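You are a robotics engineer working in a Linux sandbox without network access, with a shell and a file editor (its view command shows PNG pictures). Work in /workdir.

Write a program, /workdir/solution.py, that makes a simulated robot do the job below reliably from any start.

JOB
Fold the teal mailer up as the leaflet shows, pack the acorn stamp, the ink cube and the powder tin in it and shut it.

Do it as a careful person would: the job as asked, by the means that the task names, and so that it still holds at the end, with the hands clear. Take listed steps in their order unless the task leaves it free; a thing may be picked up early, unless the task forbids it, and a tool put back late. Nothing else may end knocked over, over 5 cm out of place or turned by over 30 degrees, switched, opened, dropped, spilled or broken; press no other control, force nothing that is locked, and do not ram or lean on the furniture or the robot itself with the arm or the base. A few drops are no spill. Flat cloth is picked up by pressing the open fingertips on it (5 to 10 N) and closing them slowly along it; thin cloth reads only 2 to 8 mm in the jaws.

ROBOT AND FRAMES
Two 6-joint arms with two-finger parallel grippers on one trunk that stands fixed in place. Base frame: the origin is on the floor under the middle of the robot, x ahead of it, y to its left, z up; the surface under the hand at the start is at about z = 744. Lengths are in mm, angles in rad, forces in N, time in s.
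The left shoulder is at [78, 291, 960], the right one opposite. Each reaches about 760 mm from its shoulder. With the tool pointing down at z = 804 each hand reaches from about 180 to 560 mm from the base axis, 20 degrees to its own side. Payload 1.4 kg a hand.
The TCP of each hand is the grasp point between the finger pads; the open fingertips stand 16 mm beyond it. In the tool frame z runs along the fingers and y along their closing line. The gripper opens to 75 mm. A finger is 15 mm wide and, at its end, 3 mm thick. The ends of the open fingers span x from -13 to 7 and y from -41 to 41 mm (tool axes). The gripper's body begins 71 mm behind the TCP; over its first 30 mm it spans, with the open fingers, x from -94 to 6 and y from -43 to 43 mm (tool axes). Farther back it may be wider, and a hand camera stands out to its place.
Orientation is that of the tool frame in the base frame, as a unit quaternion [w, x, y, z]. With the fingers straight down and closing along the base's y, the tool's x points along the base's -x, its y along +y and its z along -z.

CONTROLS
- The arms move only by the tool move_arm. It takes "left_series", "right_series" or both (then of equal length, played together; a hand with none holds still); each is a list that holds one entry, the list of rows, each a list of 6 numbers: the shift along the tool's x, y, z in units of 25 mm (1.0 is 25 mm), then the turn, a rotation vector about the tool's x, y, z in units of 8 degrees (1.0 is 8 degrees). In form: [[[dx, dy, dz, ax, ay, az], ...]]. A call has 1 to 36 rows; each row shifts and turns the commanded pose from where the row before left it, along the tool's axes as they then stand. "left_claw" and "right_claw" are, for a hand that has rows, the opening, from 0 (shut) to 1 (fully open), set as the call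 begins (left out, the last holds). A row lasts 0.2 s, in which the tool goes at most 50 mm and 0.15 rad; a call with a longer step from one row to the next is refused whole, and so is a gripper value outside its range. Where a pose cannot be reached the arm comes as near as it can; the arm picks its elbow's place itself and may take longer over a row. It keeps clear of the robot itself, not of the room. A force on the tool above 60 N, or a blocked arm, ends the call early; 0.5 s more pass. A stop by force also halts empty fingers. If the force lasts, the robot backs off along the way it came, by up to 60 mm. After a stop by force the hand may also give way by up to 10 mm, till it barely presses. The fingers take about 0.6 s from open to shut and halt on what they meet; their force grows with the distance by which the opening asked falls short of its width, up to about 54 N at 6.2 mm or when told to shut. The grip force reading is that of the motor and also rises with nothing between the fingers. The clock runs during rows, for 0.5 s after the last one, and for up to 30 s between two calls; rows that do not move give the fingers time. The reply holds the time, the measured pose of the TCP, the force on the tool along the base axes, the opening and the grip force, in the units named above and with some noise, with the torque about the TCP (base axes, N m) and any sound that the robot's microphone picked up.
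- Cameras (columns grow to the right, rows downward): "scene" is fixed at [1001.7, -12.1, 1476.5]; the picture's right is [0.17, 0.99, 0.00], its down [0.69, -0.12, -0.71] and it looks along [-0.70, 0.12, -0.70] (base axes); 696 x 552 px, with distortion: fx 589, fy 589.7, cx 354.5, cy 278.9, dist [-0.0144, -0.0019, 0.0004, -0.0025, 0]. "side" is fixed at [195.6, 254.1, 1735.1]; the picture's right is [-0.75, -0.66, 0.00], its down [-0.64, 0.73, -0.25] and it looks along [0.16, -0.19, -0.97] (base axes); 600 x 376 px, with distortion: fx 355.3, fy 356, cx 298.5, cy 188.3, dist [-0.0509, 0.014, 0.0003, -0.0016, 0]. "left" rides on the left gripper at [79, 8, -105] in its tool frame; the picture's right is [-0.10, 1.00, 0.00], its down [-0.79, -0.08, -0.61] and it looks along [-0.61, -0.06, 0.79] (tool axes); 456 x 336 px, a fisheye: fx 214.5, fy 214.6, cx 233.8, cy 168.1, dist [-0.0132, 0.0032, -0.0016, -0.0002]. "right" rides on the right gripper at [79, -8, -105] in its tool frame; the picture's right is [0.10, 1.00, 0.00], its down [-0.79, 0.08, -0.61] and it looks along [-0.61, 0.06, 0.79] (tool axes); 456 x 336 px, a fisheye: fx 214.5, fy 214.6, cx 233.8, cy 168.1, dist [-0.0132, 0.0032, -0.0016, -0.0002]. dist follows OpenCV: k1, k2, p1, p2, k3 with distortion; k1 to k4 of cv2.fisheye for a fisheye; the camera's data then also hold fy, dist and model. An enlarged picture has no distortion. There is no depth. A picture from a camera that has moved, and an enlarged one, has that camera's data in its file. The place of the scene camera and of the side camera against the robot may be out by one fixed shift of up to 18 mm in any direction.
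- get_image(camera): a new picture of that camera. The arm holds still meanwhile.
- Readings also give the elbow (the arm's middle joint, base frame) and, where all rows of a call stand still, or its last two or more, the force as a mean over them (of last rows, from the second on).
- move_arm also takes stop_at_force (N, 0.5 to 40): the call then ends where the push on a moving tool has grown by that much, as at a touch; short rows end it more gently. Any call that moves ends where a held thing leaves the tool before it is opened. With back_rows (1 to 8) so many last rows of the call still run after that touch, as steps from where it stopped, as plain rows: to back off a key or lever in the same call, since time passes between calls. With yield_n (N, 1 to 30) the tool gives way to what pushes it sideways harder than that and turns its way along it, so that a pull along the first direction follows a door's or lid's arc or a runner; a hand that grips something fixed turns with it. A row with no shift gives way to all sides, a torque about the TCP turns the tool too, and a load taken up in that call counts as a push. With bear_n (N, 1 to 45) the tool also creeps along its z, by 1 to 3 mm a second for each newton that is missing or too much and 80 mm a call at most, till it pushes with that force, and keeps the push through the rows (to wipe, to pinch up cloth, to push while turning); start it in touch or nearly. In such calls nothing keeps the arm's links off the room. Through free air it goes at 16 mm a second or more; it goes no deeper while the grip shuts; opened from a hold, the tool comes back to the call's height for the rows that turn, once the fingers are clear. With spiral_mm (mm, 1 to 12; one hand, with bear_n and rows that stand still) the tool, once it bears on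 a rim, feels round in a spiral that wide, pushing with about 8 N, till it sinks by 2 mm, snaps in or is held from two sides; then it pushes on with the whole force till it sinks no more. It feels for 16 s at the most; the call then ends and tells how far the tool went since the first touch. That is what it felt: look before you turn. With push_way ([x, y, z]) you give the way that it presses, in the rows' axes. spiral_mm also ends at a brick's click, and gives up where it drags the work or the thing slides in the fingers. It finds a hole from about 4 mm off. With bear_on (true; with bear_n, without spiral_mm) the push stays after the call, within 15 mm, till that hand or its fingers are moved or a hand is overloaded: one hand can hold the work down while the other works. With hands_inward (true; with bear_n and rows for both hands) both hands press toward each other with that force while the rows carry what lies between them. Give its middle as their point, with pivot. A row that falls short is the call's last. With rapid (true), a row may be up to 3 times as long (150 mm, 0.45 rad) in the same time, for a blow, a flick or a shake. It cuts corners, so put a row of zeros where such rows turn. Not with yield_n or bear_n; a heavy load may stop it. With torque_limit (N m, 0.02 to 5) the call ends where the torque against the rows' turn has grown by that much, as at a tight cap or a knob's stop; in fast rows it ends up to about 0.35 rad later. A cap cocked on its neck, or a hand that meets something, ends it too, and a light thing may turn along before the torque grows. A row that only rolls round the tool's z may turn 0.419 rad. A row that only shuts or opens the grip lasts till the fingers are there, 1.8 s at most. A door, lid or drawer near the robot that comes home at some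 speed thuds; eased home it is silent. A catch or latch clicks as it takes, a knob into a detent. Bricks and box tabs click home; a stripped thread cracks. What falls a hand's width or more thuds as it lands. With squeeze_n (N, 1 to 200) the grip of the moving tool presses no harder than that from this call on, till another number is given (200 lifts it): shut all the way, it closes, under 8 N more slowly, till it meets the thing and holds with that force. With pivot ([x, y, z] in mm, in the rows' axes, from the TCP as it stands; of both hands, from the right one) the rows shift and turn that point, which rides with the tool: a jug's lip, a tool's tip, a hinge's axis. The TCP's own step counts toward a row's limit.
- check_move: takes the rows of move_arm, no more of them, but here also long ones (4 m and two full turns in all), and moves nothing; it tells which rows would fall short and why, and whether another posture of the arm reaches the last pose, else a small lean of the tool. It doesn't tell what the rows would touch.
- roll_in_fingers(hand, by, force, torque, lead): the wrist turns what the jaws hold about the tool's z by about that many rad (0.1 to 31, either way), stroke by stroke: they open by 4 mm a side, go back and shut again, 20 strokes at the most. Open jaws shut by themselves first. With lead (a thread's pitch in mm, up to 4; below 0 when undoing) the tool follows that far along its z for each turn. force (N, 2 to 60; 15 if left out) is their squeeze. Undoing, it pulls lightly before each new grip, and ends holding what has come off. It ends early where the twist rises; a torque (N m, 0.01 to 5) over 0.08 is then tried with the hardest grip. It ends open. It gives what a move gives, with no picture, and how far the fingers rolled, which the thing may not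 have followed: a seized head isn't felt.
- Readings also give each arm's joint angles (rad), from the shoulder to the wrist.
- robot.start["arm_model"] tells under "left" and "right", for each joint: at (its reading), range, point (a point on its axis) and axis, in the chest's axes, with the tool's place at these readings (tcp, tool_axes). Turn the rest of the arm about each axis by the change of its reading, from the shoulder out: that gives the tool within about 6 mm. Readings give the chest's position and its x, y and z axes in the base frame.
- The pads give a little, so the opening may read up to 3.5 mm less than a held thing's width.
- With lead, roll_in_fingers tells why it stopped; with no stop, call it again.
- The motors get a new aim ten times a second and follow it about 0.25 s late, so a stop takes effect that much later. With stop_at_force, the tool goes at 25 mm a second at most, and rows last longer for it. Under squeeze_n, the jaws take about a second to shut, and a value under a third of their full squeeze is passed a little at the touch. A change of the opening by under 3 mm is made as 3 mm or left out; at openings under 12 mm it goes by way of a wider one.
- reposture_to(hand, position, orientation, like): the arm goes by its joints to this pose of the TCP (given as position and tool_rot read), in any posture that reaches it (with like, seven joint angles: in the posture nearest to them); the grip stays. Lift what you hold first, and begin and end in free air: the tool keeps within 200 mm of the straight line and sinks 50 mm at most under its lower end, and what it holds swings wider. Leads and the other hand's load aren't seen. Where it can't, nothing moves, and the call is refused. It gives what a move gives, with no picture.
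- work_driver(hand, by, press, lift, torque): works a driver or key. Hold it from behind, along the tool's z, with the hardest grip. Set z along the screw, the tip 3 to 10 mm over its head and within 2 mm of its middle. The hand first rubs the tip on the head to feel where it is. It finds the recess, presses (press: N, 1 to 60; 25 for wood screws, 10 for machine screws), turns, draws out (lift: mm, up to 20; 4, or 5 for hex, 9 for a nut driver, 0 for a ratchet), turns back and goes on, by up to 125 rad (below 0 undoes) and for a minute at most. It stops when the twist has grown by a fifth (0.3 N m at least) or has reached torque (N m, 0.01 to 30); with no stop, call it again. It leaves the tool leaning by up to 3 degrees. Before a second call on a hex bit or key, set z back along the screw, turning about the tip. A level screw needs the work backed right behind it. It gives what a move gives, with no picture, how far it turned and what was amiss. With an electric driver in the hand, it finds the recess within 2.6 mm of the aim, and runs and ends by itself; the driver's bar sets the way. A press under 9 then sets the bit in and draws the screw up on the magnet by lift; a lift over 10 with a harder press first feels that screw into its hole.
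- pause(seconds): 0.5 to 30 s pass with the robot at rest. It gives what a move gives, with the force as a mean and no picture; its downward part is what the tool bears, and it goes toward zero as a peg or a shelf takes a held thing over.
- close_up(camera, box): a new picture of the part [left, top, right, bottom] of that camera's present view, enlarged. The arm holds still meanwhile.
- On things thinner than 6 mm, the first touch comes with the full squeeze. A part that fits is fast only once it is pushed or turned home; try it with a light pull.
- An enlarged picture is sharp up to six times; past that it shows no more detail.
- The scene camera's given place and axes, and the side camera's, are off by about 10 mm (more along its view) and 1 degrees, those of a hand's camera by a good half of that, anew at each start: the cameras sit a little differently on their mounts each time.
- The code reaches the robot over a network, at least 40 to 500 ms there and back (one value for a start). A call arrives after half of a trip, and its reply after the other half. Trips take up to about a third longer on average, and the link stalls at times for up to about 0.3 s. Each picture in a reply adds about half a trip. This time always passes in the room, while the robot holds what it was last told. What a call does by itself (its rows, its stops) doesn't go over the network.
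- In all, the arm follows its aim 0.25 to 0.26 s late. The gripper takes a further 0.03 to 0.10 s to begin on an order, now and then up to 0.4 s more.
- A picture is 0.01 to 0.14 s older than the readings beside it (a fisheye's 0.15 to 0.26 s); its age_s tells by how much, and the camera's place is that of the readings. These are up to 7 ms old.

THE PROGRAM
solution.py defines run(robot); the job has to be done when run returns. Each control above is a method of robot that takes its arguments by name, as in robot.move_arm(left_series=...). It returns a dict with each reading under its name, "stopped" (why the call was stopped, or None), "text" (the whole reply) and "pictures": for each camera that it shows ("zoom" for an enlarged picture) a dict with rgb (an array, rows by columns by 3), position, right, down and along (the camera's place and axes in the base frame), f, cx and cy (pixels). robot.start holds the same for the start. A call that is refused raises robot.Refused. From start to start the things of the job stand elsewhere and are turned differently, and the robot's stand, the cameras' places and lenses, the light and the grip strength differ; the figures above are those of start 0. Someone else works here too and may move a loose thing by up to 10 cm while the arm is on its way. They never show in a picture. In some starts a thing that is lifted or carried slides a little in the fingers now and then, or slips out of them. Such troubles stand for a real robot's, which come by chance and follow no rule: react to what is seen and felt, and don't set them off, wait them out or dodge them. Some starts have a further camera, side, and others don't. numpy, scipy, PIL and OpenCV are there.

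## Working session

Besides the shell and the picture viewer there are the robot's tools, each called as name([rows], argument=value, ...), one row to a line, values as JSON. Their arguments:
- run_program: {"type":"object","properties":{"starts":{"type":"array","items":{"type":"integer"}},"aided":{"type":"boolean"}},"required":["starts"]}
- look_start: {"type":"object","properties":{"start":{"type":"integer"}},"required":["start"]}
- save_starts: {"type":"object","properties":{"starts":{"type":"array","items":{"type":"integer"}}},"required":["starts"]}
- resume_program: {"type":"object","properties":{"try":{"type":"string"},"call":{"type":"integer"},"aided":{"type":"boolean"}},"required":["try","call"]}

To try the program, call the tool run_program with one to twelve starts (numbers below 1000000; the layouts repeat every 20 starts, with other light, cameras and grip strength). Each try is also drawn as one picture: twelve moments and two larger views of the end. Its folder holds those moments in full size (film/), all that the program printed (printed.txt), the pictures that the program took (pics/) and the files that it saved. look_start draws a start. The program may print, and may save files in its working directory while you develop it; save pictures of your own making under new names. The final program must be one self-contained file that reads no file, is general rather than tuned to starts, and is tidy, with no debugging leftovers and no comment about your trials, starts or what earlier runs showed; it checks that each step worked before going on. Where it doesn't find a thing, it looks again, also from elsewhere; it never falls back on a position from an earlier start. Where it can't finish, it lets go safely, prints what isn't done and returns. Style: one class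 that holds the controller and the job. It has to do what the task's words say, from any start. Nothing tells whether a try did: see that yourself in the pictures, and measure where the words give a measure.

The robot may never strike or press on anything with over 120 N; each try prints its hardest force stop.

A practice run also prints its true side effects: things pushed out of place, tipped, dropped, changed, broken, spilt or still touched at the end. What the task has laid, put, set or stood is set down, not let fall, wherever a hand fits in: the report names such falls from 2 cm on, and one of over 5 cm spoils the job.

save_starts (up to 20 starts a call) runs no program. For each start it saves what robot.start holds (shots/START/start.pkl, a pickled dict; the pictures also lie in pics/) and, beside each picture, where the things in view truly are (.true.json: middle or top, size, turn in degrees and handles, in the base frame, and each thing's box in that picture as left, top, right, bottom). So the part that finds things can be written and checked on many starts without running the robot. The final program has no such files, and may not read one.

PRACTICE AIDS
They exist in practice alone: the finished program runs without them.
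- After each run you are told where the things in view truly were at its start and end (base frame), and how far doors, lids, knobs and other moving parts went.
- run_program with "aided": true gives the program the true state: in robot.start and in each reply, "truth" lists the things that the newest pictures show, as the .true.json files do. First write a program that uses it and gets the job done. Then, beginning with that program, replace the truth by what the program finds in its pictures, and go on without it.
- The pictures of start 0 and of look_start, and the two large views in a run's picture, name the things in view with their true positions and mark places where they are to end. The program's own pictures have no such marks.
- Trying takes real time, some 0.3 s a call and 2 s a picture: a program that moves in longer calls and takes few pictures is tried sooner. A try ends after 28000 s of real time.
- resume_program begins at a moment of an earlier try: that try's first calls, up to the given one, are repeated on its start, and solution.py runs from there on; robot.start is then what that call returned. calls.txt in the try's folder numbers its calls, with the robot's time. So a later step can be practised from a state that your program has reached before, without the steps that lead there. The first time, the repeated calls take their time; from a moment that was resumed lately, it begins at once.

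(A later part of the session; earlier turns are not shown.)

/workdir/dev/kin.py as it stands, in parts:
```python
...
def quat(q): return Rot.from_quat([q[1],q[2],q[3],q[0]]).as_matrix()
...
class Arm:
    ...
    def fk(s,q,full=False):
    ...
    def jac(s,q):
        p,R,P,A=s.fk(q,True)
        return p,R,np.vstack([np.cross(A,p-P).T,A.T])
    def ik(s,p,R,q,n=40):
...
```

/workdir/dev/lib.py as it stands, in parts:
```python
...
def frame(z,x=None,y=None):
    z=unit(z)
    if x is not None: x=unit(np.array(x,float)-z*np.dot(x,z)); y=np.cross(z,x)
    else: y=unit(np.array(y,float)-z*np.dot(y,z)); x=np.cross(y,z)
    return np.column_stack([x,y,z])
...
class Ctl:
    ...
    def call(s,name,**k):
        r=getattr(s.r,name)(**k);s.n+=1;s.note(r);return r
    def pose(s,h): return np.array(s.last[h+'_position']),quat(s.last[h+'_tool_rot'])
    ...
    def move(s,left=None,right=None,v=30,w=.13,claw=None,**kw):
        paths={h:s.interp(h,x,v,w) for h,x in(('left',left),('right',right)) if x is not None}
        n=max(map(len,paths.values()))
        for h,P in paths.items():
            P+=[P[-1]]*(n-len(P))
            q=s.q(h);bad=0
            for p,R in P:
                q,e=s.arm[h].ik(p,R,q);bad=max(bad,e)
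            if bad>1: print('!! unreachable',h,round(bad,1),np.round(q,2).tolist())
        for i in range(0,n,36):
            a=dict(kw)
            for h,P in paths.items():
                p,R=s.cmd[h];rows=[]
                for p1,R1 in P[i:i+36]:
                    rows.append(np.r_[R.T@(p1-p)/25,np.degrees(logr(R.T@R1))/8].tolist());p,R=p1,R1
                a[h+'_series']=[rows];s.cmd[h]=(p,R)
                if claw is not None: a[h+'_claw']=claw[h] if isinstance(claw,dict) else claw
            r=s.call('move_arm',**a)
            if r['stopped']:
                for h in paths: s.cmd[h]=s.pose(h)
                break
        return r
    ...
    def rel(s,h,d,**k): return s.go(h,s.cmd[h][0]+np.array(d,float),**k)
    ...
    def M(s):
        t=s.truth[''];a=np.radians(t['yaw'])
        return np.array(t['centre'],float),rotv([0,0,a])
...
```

View /workdir/v/leaf.png

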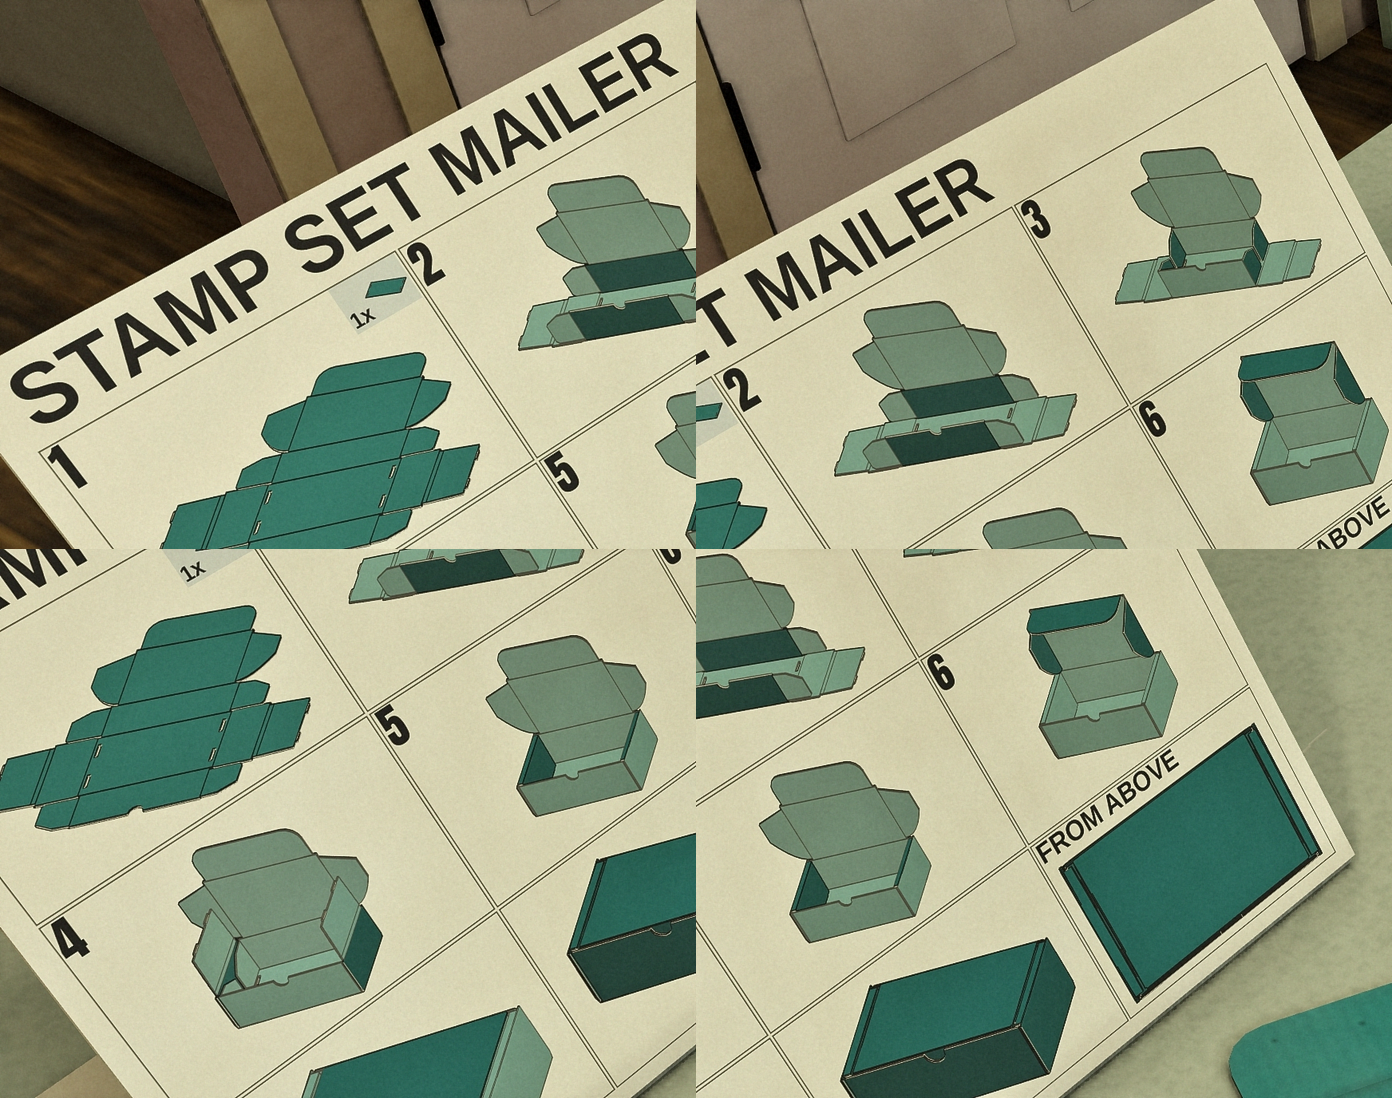

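View /workdir/v/blank.png

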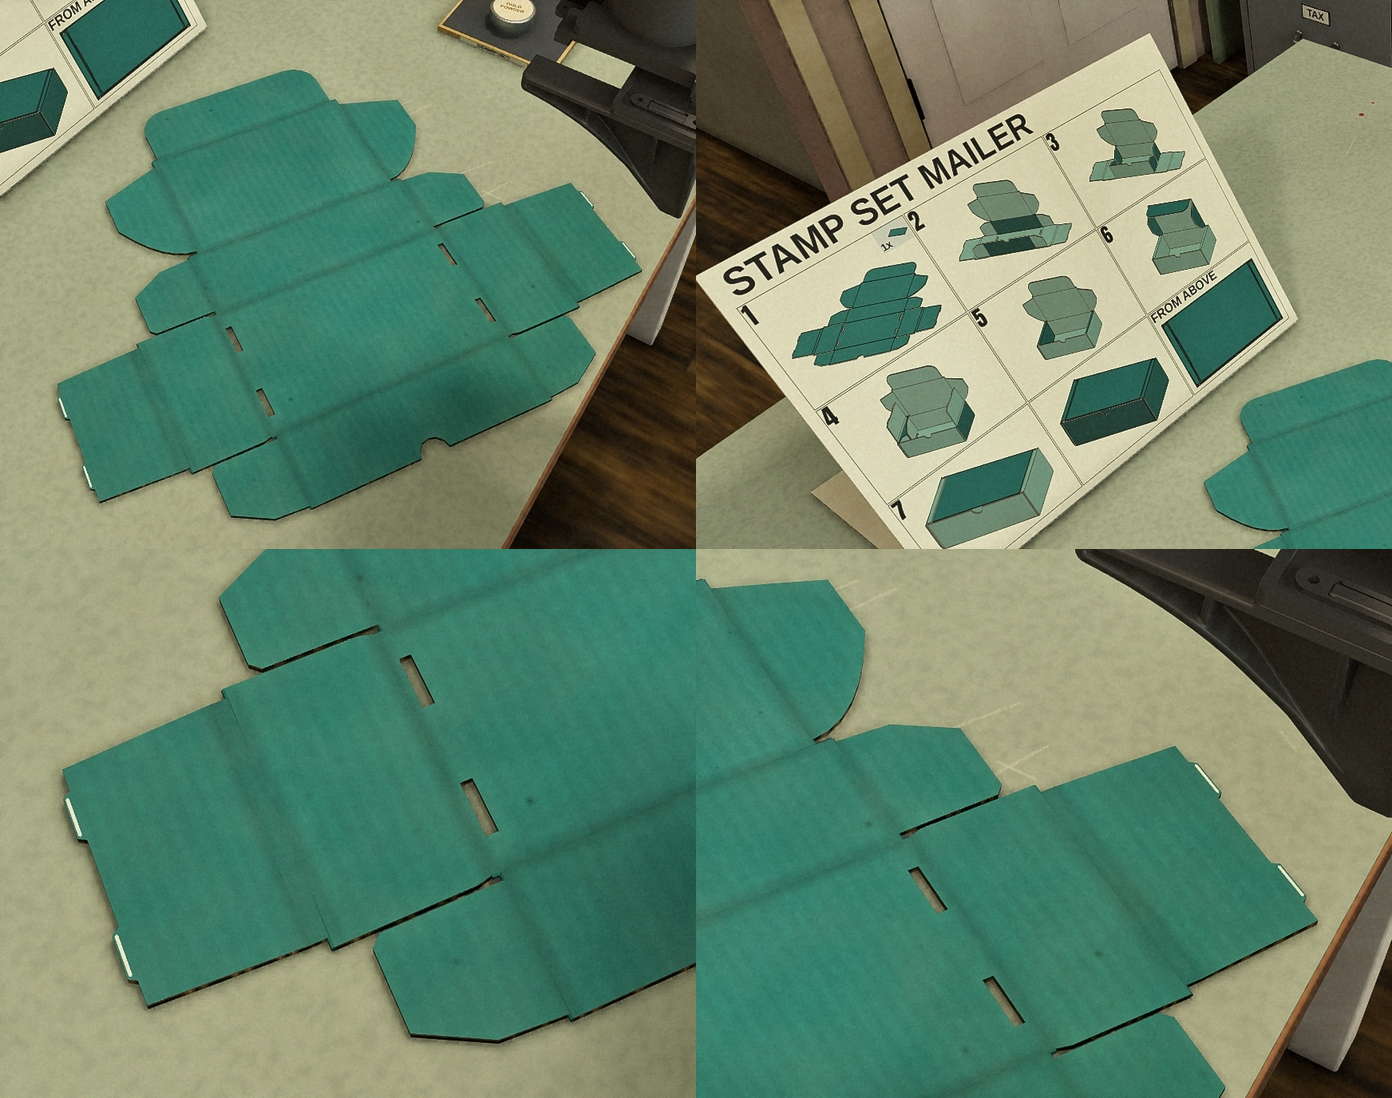

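View /workdir/v/m1.png

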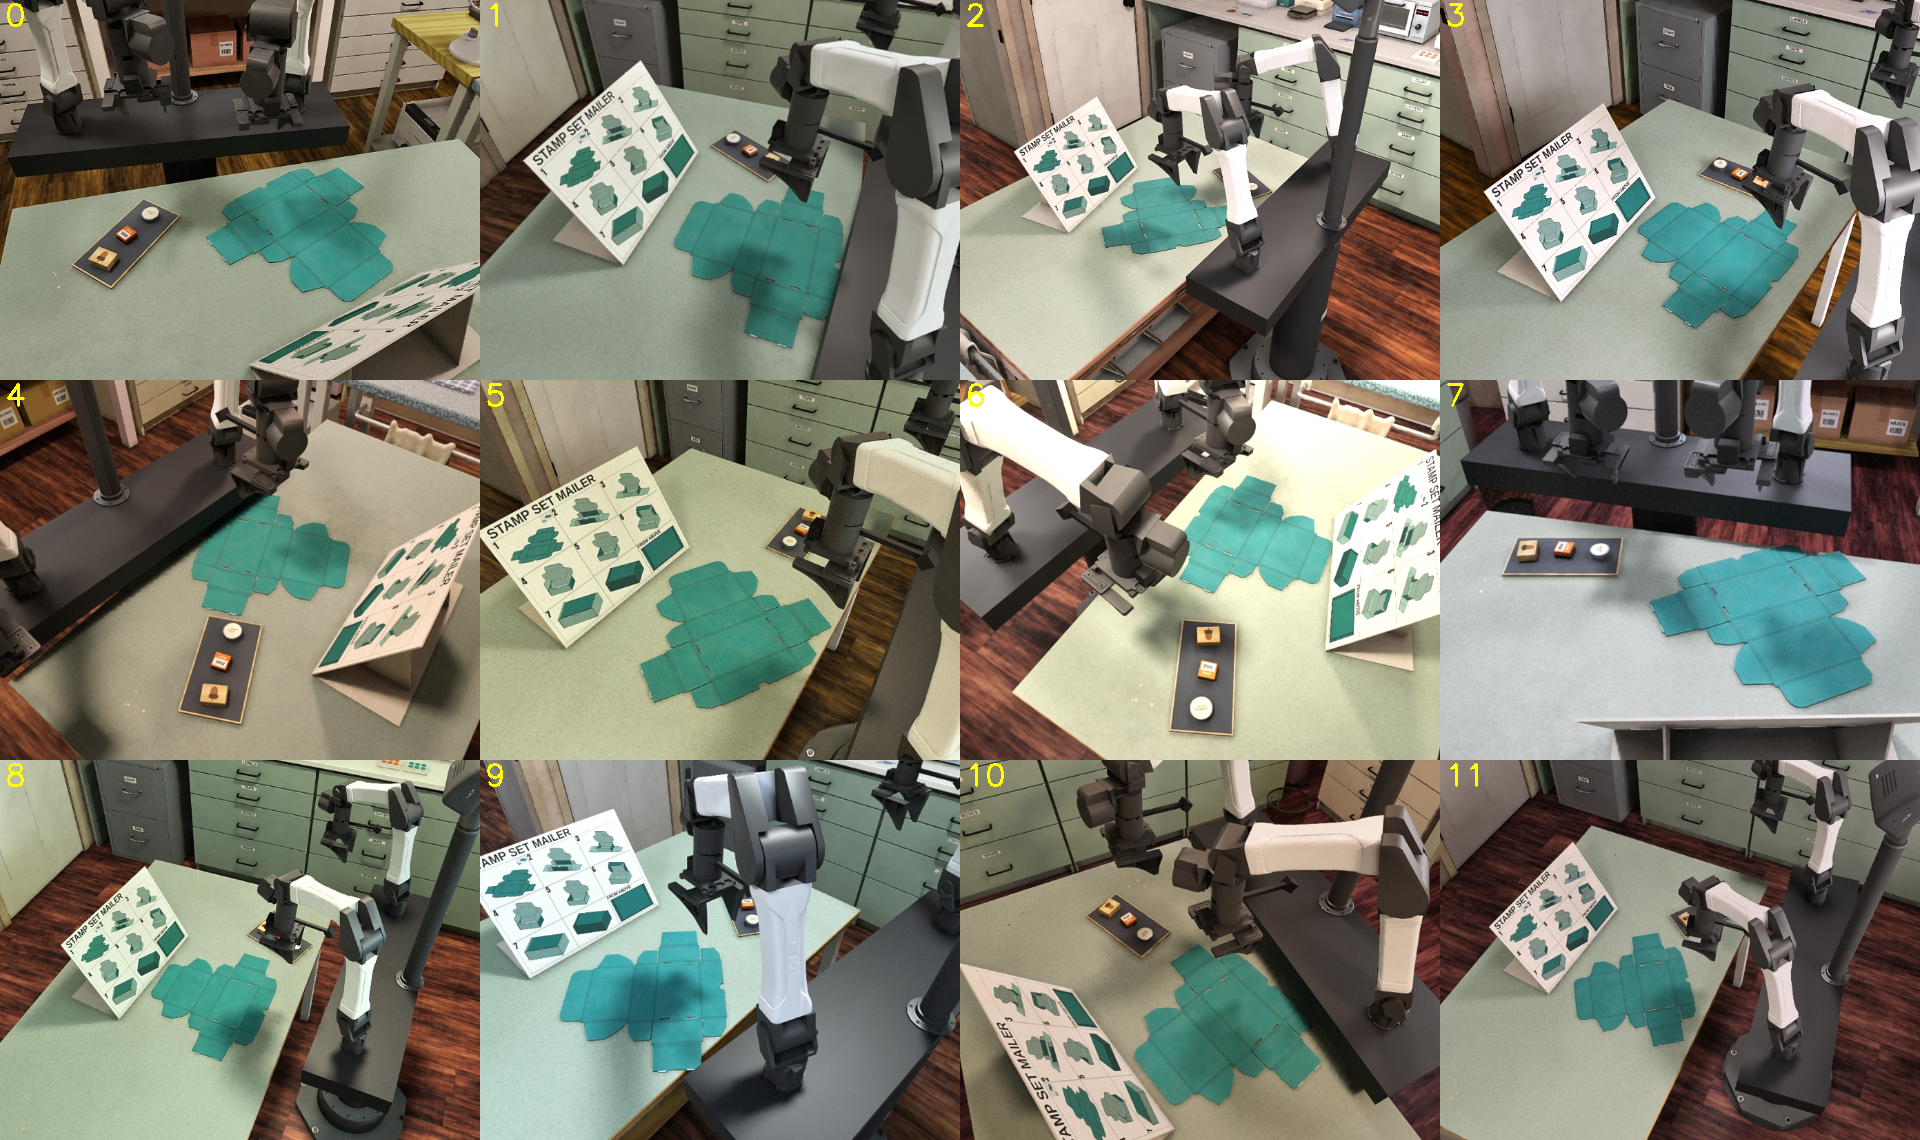

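```bash
cd /workdir; cat dev/stiff.py; python - <<'E'
import re
s=open('dev/lib.py').read()
s=s.replace("""            r=s.call('move_arm',**a)
""","""            r=s.call('move_arm',**a)
            s.log.append((dict(s.cmd),{k:v for k,v in r.items() if k not in('pictures','truth','text')},list(paths),kw))
""").replace("s.ns=0\n","s.ns=0;s.log=[]\n",1)
s+='''    K=np.array([275,230,40,14,16,7.])*1000
    def loaded(s,h,p,R,F,at=None):
        """command that leaves the tool at p,R while it pushes with F at point at"""
        q,e=s.arm[h].ik(p,R,s.q(h));p0,R0,J=s.arm[h].jac(q)
        F=np.array(F,float);T=np.cross((at if at is not None else p)-p,F)
        p1,R1=s.arm[h].fk(q+J.T@np.r_[F,T]/s.K)
        return p+p1-p0,R1@R0.T@R
'''
open('dev/lib.py','w').write(s)
E
cat > dev/exp.py <<'E'
from lib import *
def run(robot):
    c=Ctl(robot)
    C,Q=c.M();W=lambda *p:C+Q@np.array(p,float)
    Rr=Q@frame([-.7,-.15,-1],x=[.1,-1,0]);tr=np.array([0,0,16.])
    tl=np.array([0,-37.5,16.])
    def tp(): p,R=c.pose('left');return Q.T@(p+R@tl-C)
    def til(): z=Q.T@c.pose('left')[1][:,2];return np.degrees([z[0],z[1]])
    def T(p,F=(0,0,0)): return c.loaded('left',W(*p)-Rl@tl,Rl,Q@np.array(F,float),W(*p))
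    def sl(tag): print(tag,tp(),til(),Q.T@c.F('left'),c.truth["front wall"]["now"],Q.T@(c.truth['']['centre']-C),c.truth['']['yaw'],(c.last['stopped'] or '')[:30])
    X=22;Y=-111.5
    Rl=Q@frame([0,.2,-1],x=[-1,0,0])
    c.move(right=[(W(X,25,30)-Rr@tr,Rr)],left=[T((X,Y-8,20))],claw={'left':1,'right':0})
    c.rel('right',[0,0,-45],v=5,stop_at_force=6)
    c.move(right=[c.cmd['right']]*6,bear_n=40,bear_on=True,push_way=(Rr.T@[0,0,-1]).tolist())
    for tilt,Fp in((.2,7),(.2,11),(.08,11),(.35,11),(.2,15),(.08,15)):
        Rl=Q@frame([0,tilt,-1],x=[-1,0,0]);print('--',tilt,Fp)
        c.move(left=[T((X,Y-10,15))])
        c.rel('left',[0,0,-30],v=5,stop_at_force=6);z=tp()[2]
        c.move(left=[T((X,Y-10,z+5)),T((X,Y-6,z)),T((X,Y,z)),T((X,Y+1,z),(0,Fp,0))],v=6);sl('push')
        t=np.radians(10);c.move(left=[T((X,Y+2,z+10),(0,Fp*np.cos(t),3-Fp*np.sin(t)))],v=4);sl('lift')
        c.call('pause',seconds=2);sl('wait')
        c.move(left=[T((X,Y-10,z+10))])
    pickle.dump((c.log,c.arm),open('log.pkl','wb'))
E
```

```text
from lib import *
import glob
np.set_printoptions(precision=2)
D=pickle.load(open(sorted(glob.glob('/workdir/runs/*/stiff.pkl'))[-1],'rb'))
s=pickle.load(open('/workdir/shots/14/start.pkl','rb'))
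A=Arm(s['arm_model']['right'],np.array(s['chest position']))
dq=[];T=[];qq=[]
for (p,R),l in D:
    q=np.array(l['right_joint angles'])[[0,1,3,4,5,6]]
    qm,_=A.ik(np.array(l['right_position']),quat(l['right_tool_rot']),q)
    qc,_=A.ik(p,R,q);J=A.jac(q)[2].copy();J[:3]/=1000
    T.append(-J.T@np.r_[l.get('right_mean force',l['right_force']),l['right_ft_torque']]);dq.append(qc-qm);qq.append(q-qm)
dq=np.array(dq);T=np.array(T);print(np.abs(qq).max(0)*1000)
for k in range(6):
    a=np.polyfit(dq[:,k],T[:,k],1);print(k,a,np.std(T[:,k]-np.polyval(a,dq[:,k])),T[:,k].std())
```

run_program(starts=[14], aided=true)

```text
start 14: the program ran to its end; ended at 75 s after 39 calls; force stops 0; side effects: so mailer is still touched; so mailer front is still touched; picture: runs/015_start14/film.png
truly, at the start (base frame, mm): teal mailer middle [374.0, 121.0, 737.0], turned -84.0 degrees; acorn stamp middle [485.0, -214.0, 753.0], turned 34.0 degrees; teal mailer inside top [378.0, 121.0, 738.0], turned -84.0 degrees; ink cube middle [522.0, -275.0, 751.0], turned 20.0 degrees; powder tin middle [549.0, -341.0, 752.0], turned 38.0 degrees; teal mailer front wall middle [292.0, 112.0, 737.0], turned to 0.0 degrees (shut 90.0, open 0.0); teal mailer right front ear middle [305.0, -3.0, 737.0], turned to -0.0 degrees (shut 90.0, open 0.0); teal mailer right outer wall middle [387.0, -3.0, 737.0], turned to -0.0 degrees (shut 90.0, open 0.0); teal mailer back wall middle [457.0, 130.0, 737.0], turned to -0.0 degrees (shut 90.0, open 0.0); teal mailer right wall top middle [390.0, -36.0, 737.0], turned to 0.0 degrees (shut 90.0, open 0.0); teal mailer left front ear middle [280.0, 228.0, 737.0], turned to -0.0 degrees (shut 90.0, open 0.0); teal mailer left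 outer wall middle [361.0, 245.0, 737.0], turned to -0.0 degrees (shut 90.0, open 0.0); teal mailer right back ear middle [467.0, 14.0, 737.0], turned to 0.0 degrees (shut 90.0, open 0.0); teal mailer right inner wall middle [394.0, -67.0, 737.0], turned to 0.0 degrees (shut 90.0, open 0.0); teal mailer left wall top middle [357.0, 277.0, 737.0], turned to 0.0 degrees (shut 90.0, open 0.0); teal mailer left back ear middle [443.0, 245.0, 737.0], turned to 0.0 degrees (shut 90.0, open 0.0)
truly, at the end (base frame, mm): teal mailer middle [374.0, 124.0, 737.0], turned -84.0 degrees; acorn stamp middle [485.0, -214.0, 753.0], turned 34.0 degrees; teal mailer inside top [378.0, 125.0, 738.0], turned -84.0 degrees; ink cube middle [522.0, -275.0, 751.0], turned 20.0 degrees; powder tin middle [549.0, -341.0, 752.0], turned 38.0 degrees; teal mailer front wall middle [292.0, 117.0, 737.0], turned to 0.0 degrees (shut 90.0, open 0.0); teal mailer back wall middle [457.0, 132.0, 737.0], turned to 0.1 degrees (shut 90.0, open 0.0); teal mailer right outer wall middle [386.0, 0.0, 737.0], turned to 0.1 degrees (shut 90.0, open 0.0); teal mailer right back ear middle [467.0, 17.0, 737.0], turned to 0.0 degrees (shut 90.0, open 0.0); teal mailer right front ear middle [304.0, 1.0, 737.0], turned to 0.0 degrees (shut 90.0, open 0.0); teal mailer right wall top middle [390.0, -32.0, 737.0], turned to -0.0 degrees (shut 90.0, open 0.0); teal mailer left front ear middle [282.0, 232.0, 737.0], turned to 0.0 degrees (shut 90.0, open 0.0); teal mailer lid middle [538.0, 140.0, 737.0], turned to -0.0 degrees (shut 90.0, open 0.0); teal mailer right inner wall middle [393.0, -64.0, 737.0], turned to -0.0 degrees (shut 90.0, open 0.0); teal mailer right lid wing middle [549.0, 35.0, 737.0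], turned to 0.0 degrees (shut 90.0, open 0.0); teal mailer left back ear middle [445.0, 248.0, 737.0], turned to 0.0 degrees (shut 90.0, open 0.0)
truly, parts that move: teal mailer front wall turns from 90 (shut) to 0 (open) degrees: 0 at the start, 0 to 19.6 on the way, 0 at the end; teal mailer right front ear turns from 90 (shut) to 0 (open) degrees: -0 at the start, -0 to -0 on the way, 0 at the end; teal mailer right outer wall turns from 90 (shut) to 0 (open) degrees: -0 at the start, -0 to 0.1 on the way, 0.1 at the end; teal mailer back wall turns from 90 (shut) to 0 (open) degrees: -0 at the start, -0 to 0.5 on the way, 0.1 at the end; teal mailer right wall top turns from 90 (shut) to 0 (open) degrees: 0 at the start, 0 to 0 on the way, -0 at the end; teal mailer left front ear turns from 90 (shut) to 0 (open) degrees: -0 at the start, -0 to -0 on the way, 0 at the end; teal mailer left outer wall turns from 90 (shut) to 0 (open) degrees: -0 at the start, -0 to -0 on the way, -0 at the end; teal mailer right back ear turns from 90 (shut) to 0 (open) degrees: 0 at the start, 0 to 0 on the way, 0 at the end
-- 0.2 7
push [  22.3 -108.     6.2] [-0.7 10.7] [ -3.3 -11.1  -0.9] 4.8 [0. 0. 0.] -84.0 
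lift [ 33.5 -85.4  18.5] [ 1.  15.6] [ 0.1  0.5 -2.9] 0.1 [0. 0. 0.] -84.0 
wait [ 34.4 -83.7  18.2] [ 1.2 16.1] [-0.5 -0.5 -3.6] 0.1 [0. 0. 0.] -84.0 
-- 0.2 11
push [  24.5 -105.9   11.4] [-0.9 10.7] [ -5.3 -13.4  -0.3] 10.1 [0. 0. 0.] -84.0 
lift [  24.8 -103.7   21.1] [-1.  10.8] [-3.  -8.  -3.4] 19.6 [0. 0. 0.] -84.0 
wait [  24.9 -103.6   20.9] [-1.  10.8] [-3.3 -9.4 -4.1] 19.6 [-1.   0.1  0. ] -84.0 
-- 0.08 11
push [  24.6 -106.2    8.8] [-0.5  4.3] [-2.7 -8.5 -0.7] 13.7 [-1.   0.1  0. ] -84.0 
lift [  24.6 -106.2    8.8] [-0.5  4.3] [-2.3 -7.3 -0.9] 13.7 [-1.   0.1  0. ] -84.0 
wait [  24.6 -106.2    8.8] [-0.5  4.3] [-1.4 -7.8 -1.4] 13.7 [-1.   0.1  0. ] -84.0 
-- 0.35 11
push [  25.  -105.1    8.8] [-0.8 18.6] [ -5.4 -10.   -1.6] 11.9 [-1.   0.1  0. ] -84.0 
lift [  22.2 -104.5   15.3] [-1.2 18.3] [ -3.2  -5.4 -16.3] 15.6 [-2.9  1.3  0. ] -84.0 
wait [  22.  -104.4   15.3] [-1.2 18.3] [ -4.5  -4.9 -15.1] 15.6 [-3.   0.3  0. ] -85.0 
-- 0.2 15
push [  24.1 -102.2   15.5] [-1.5 11.2] [ -7.3 -14.7   0.6] 19.6 [-3.   0.3  0. ] -85.0 
lift [  24.1 -102.2   15.5] [-1.5 11.2] [ -7.8 -13.7   1.5] 19.6 [-3.   0.3  0. ] -85.0 
wait [  24.1 -102.2   15.5] [-1.5 11.2] [ -6.5 -14.3   1.5] 19.6 [-3.   0.3  0. ] -85.0 
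-- 0.08 15
push [  25.1 -105.5    8.7] [-0.6  4.8] [-1.9 -7.6 -6.3] 14.7 [-3.   0.3  0. ] -85.0 
lift [  25.1 -105.5    8.8] [-0.6  4.7] [-2.9 -8.6 -5.5] 14.7 [-3.   0.3  0. ] -85.0 
wait [  25.1 -105.6    8.8] [-0.6  4.7] [-3.5 -8.9 -6.4] 14.7 [-3.   0.3  0. ] -84.0
```

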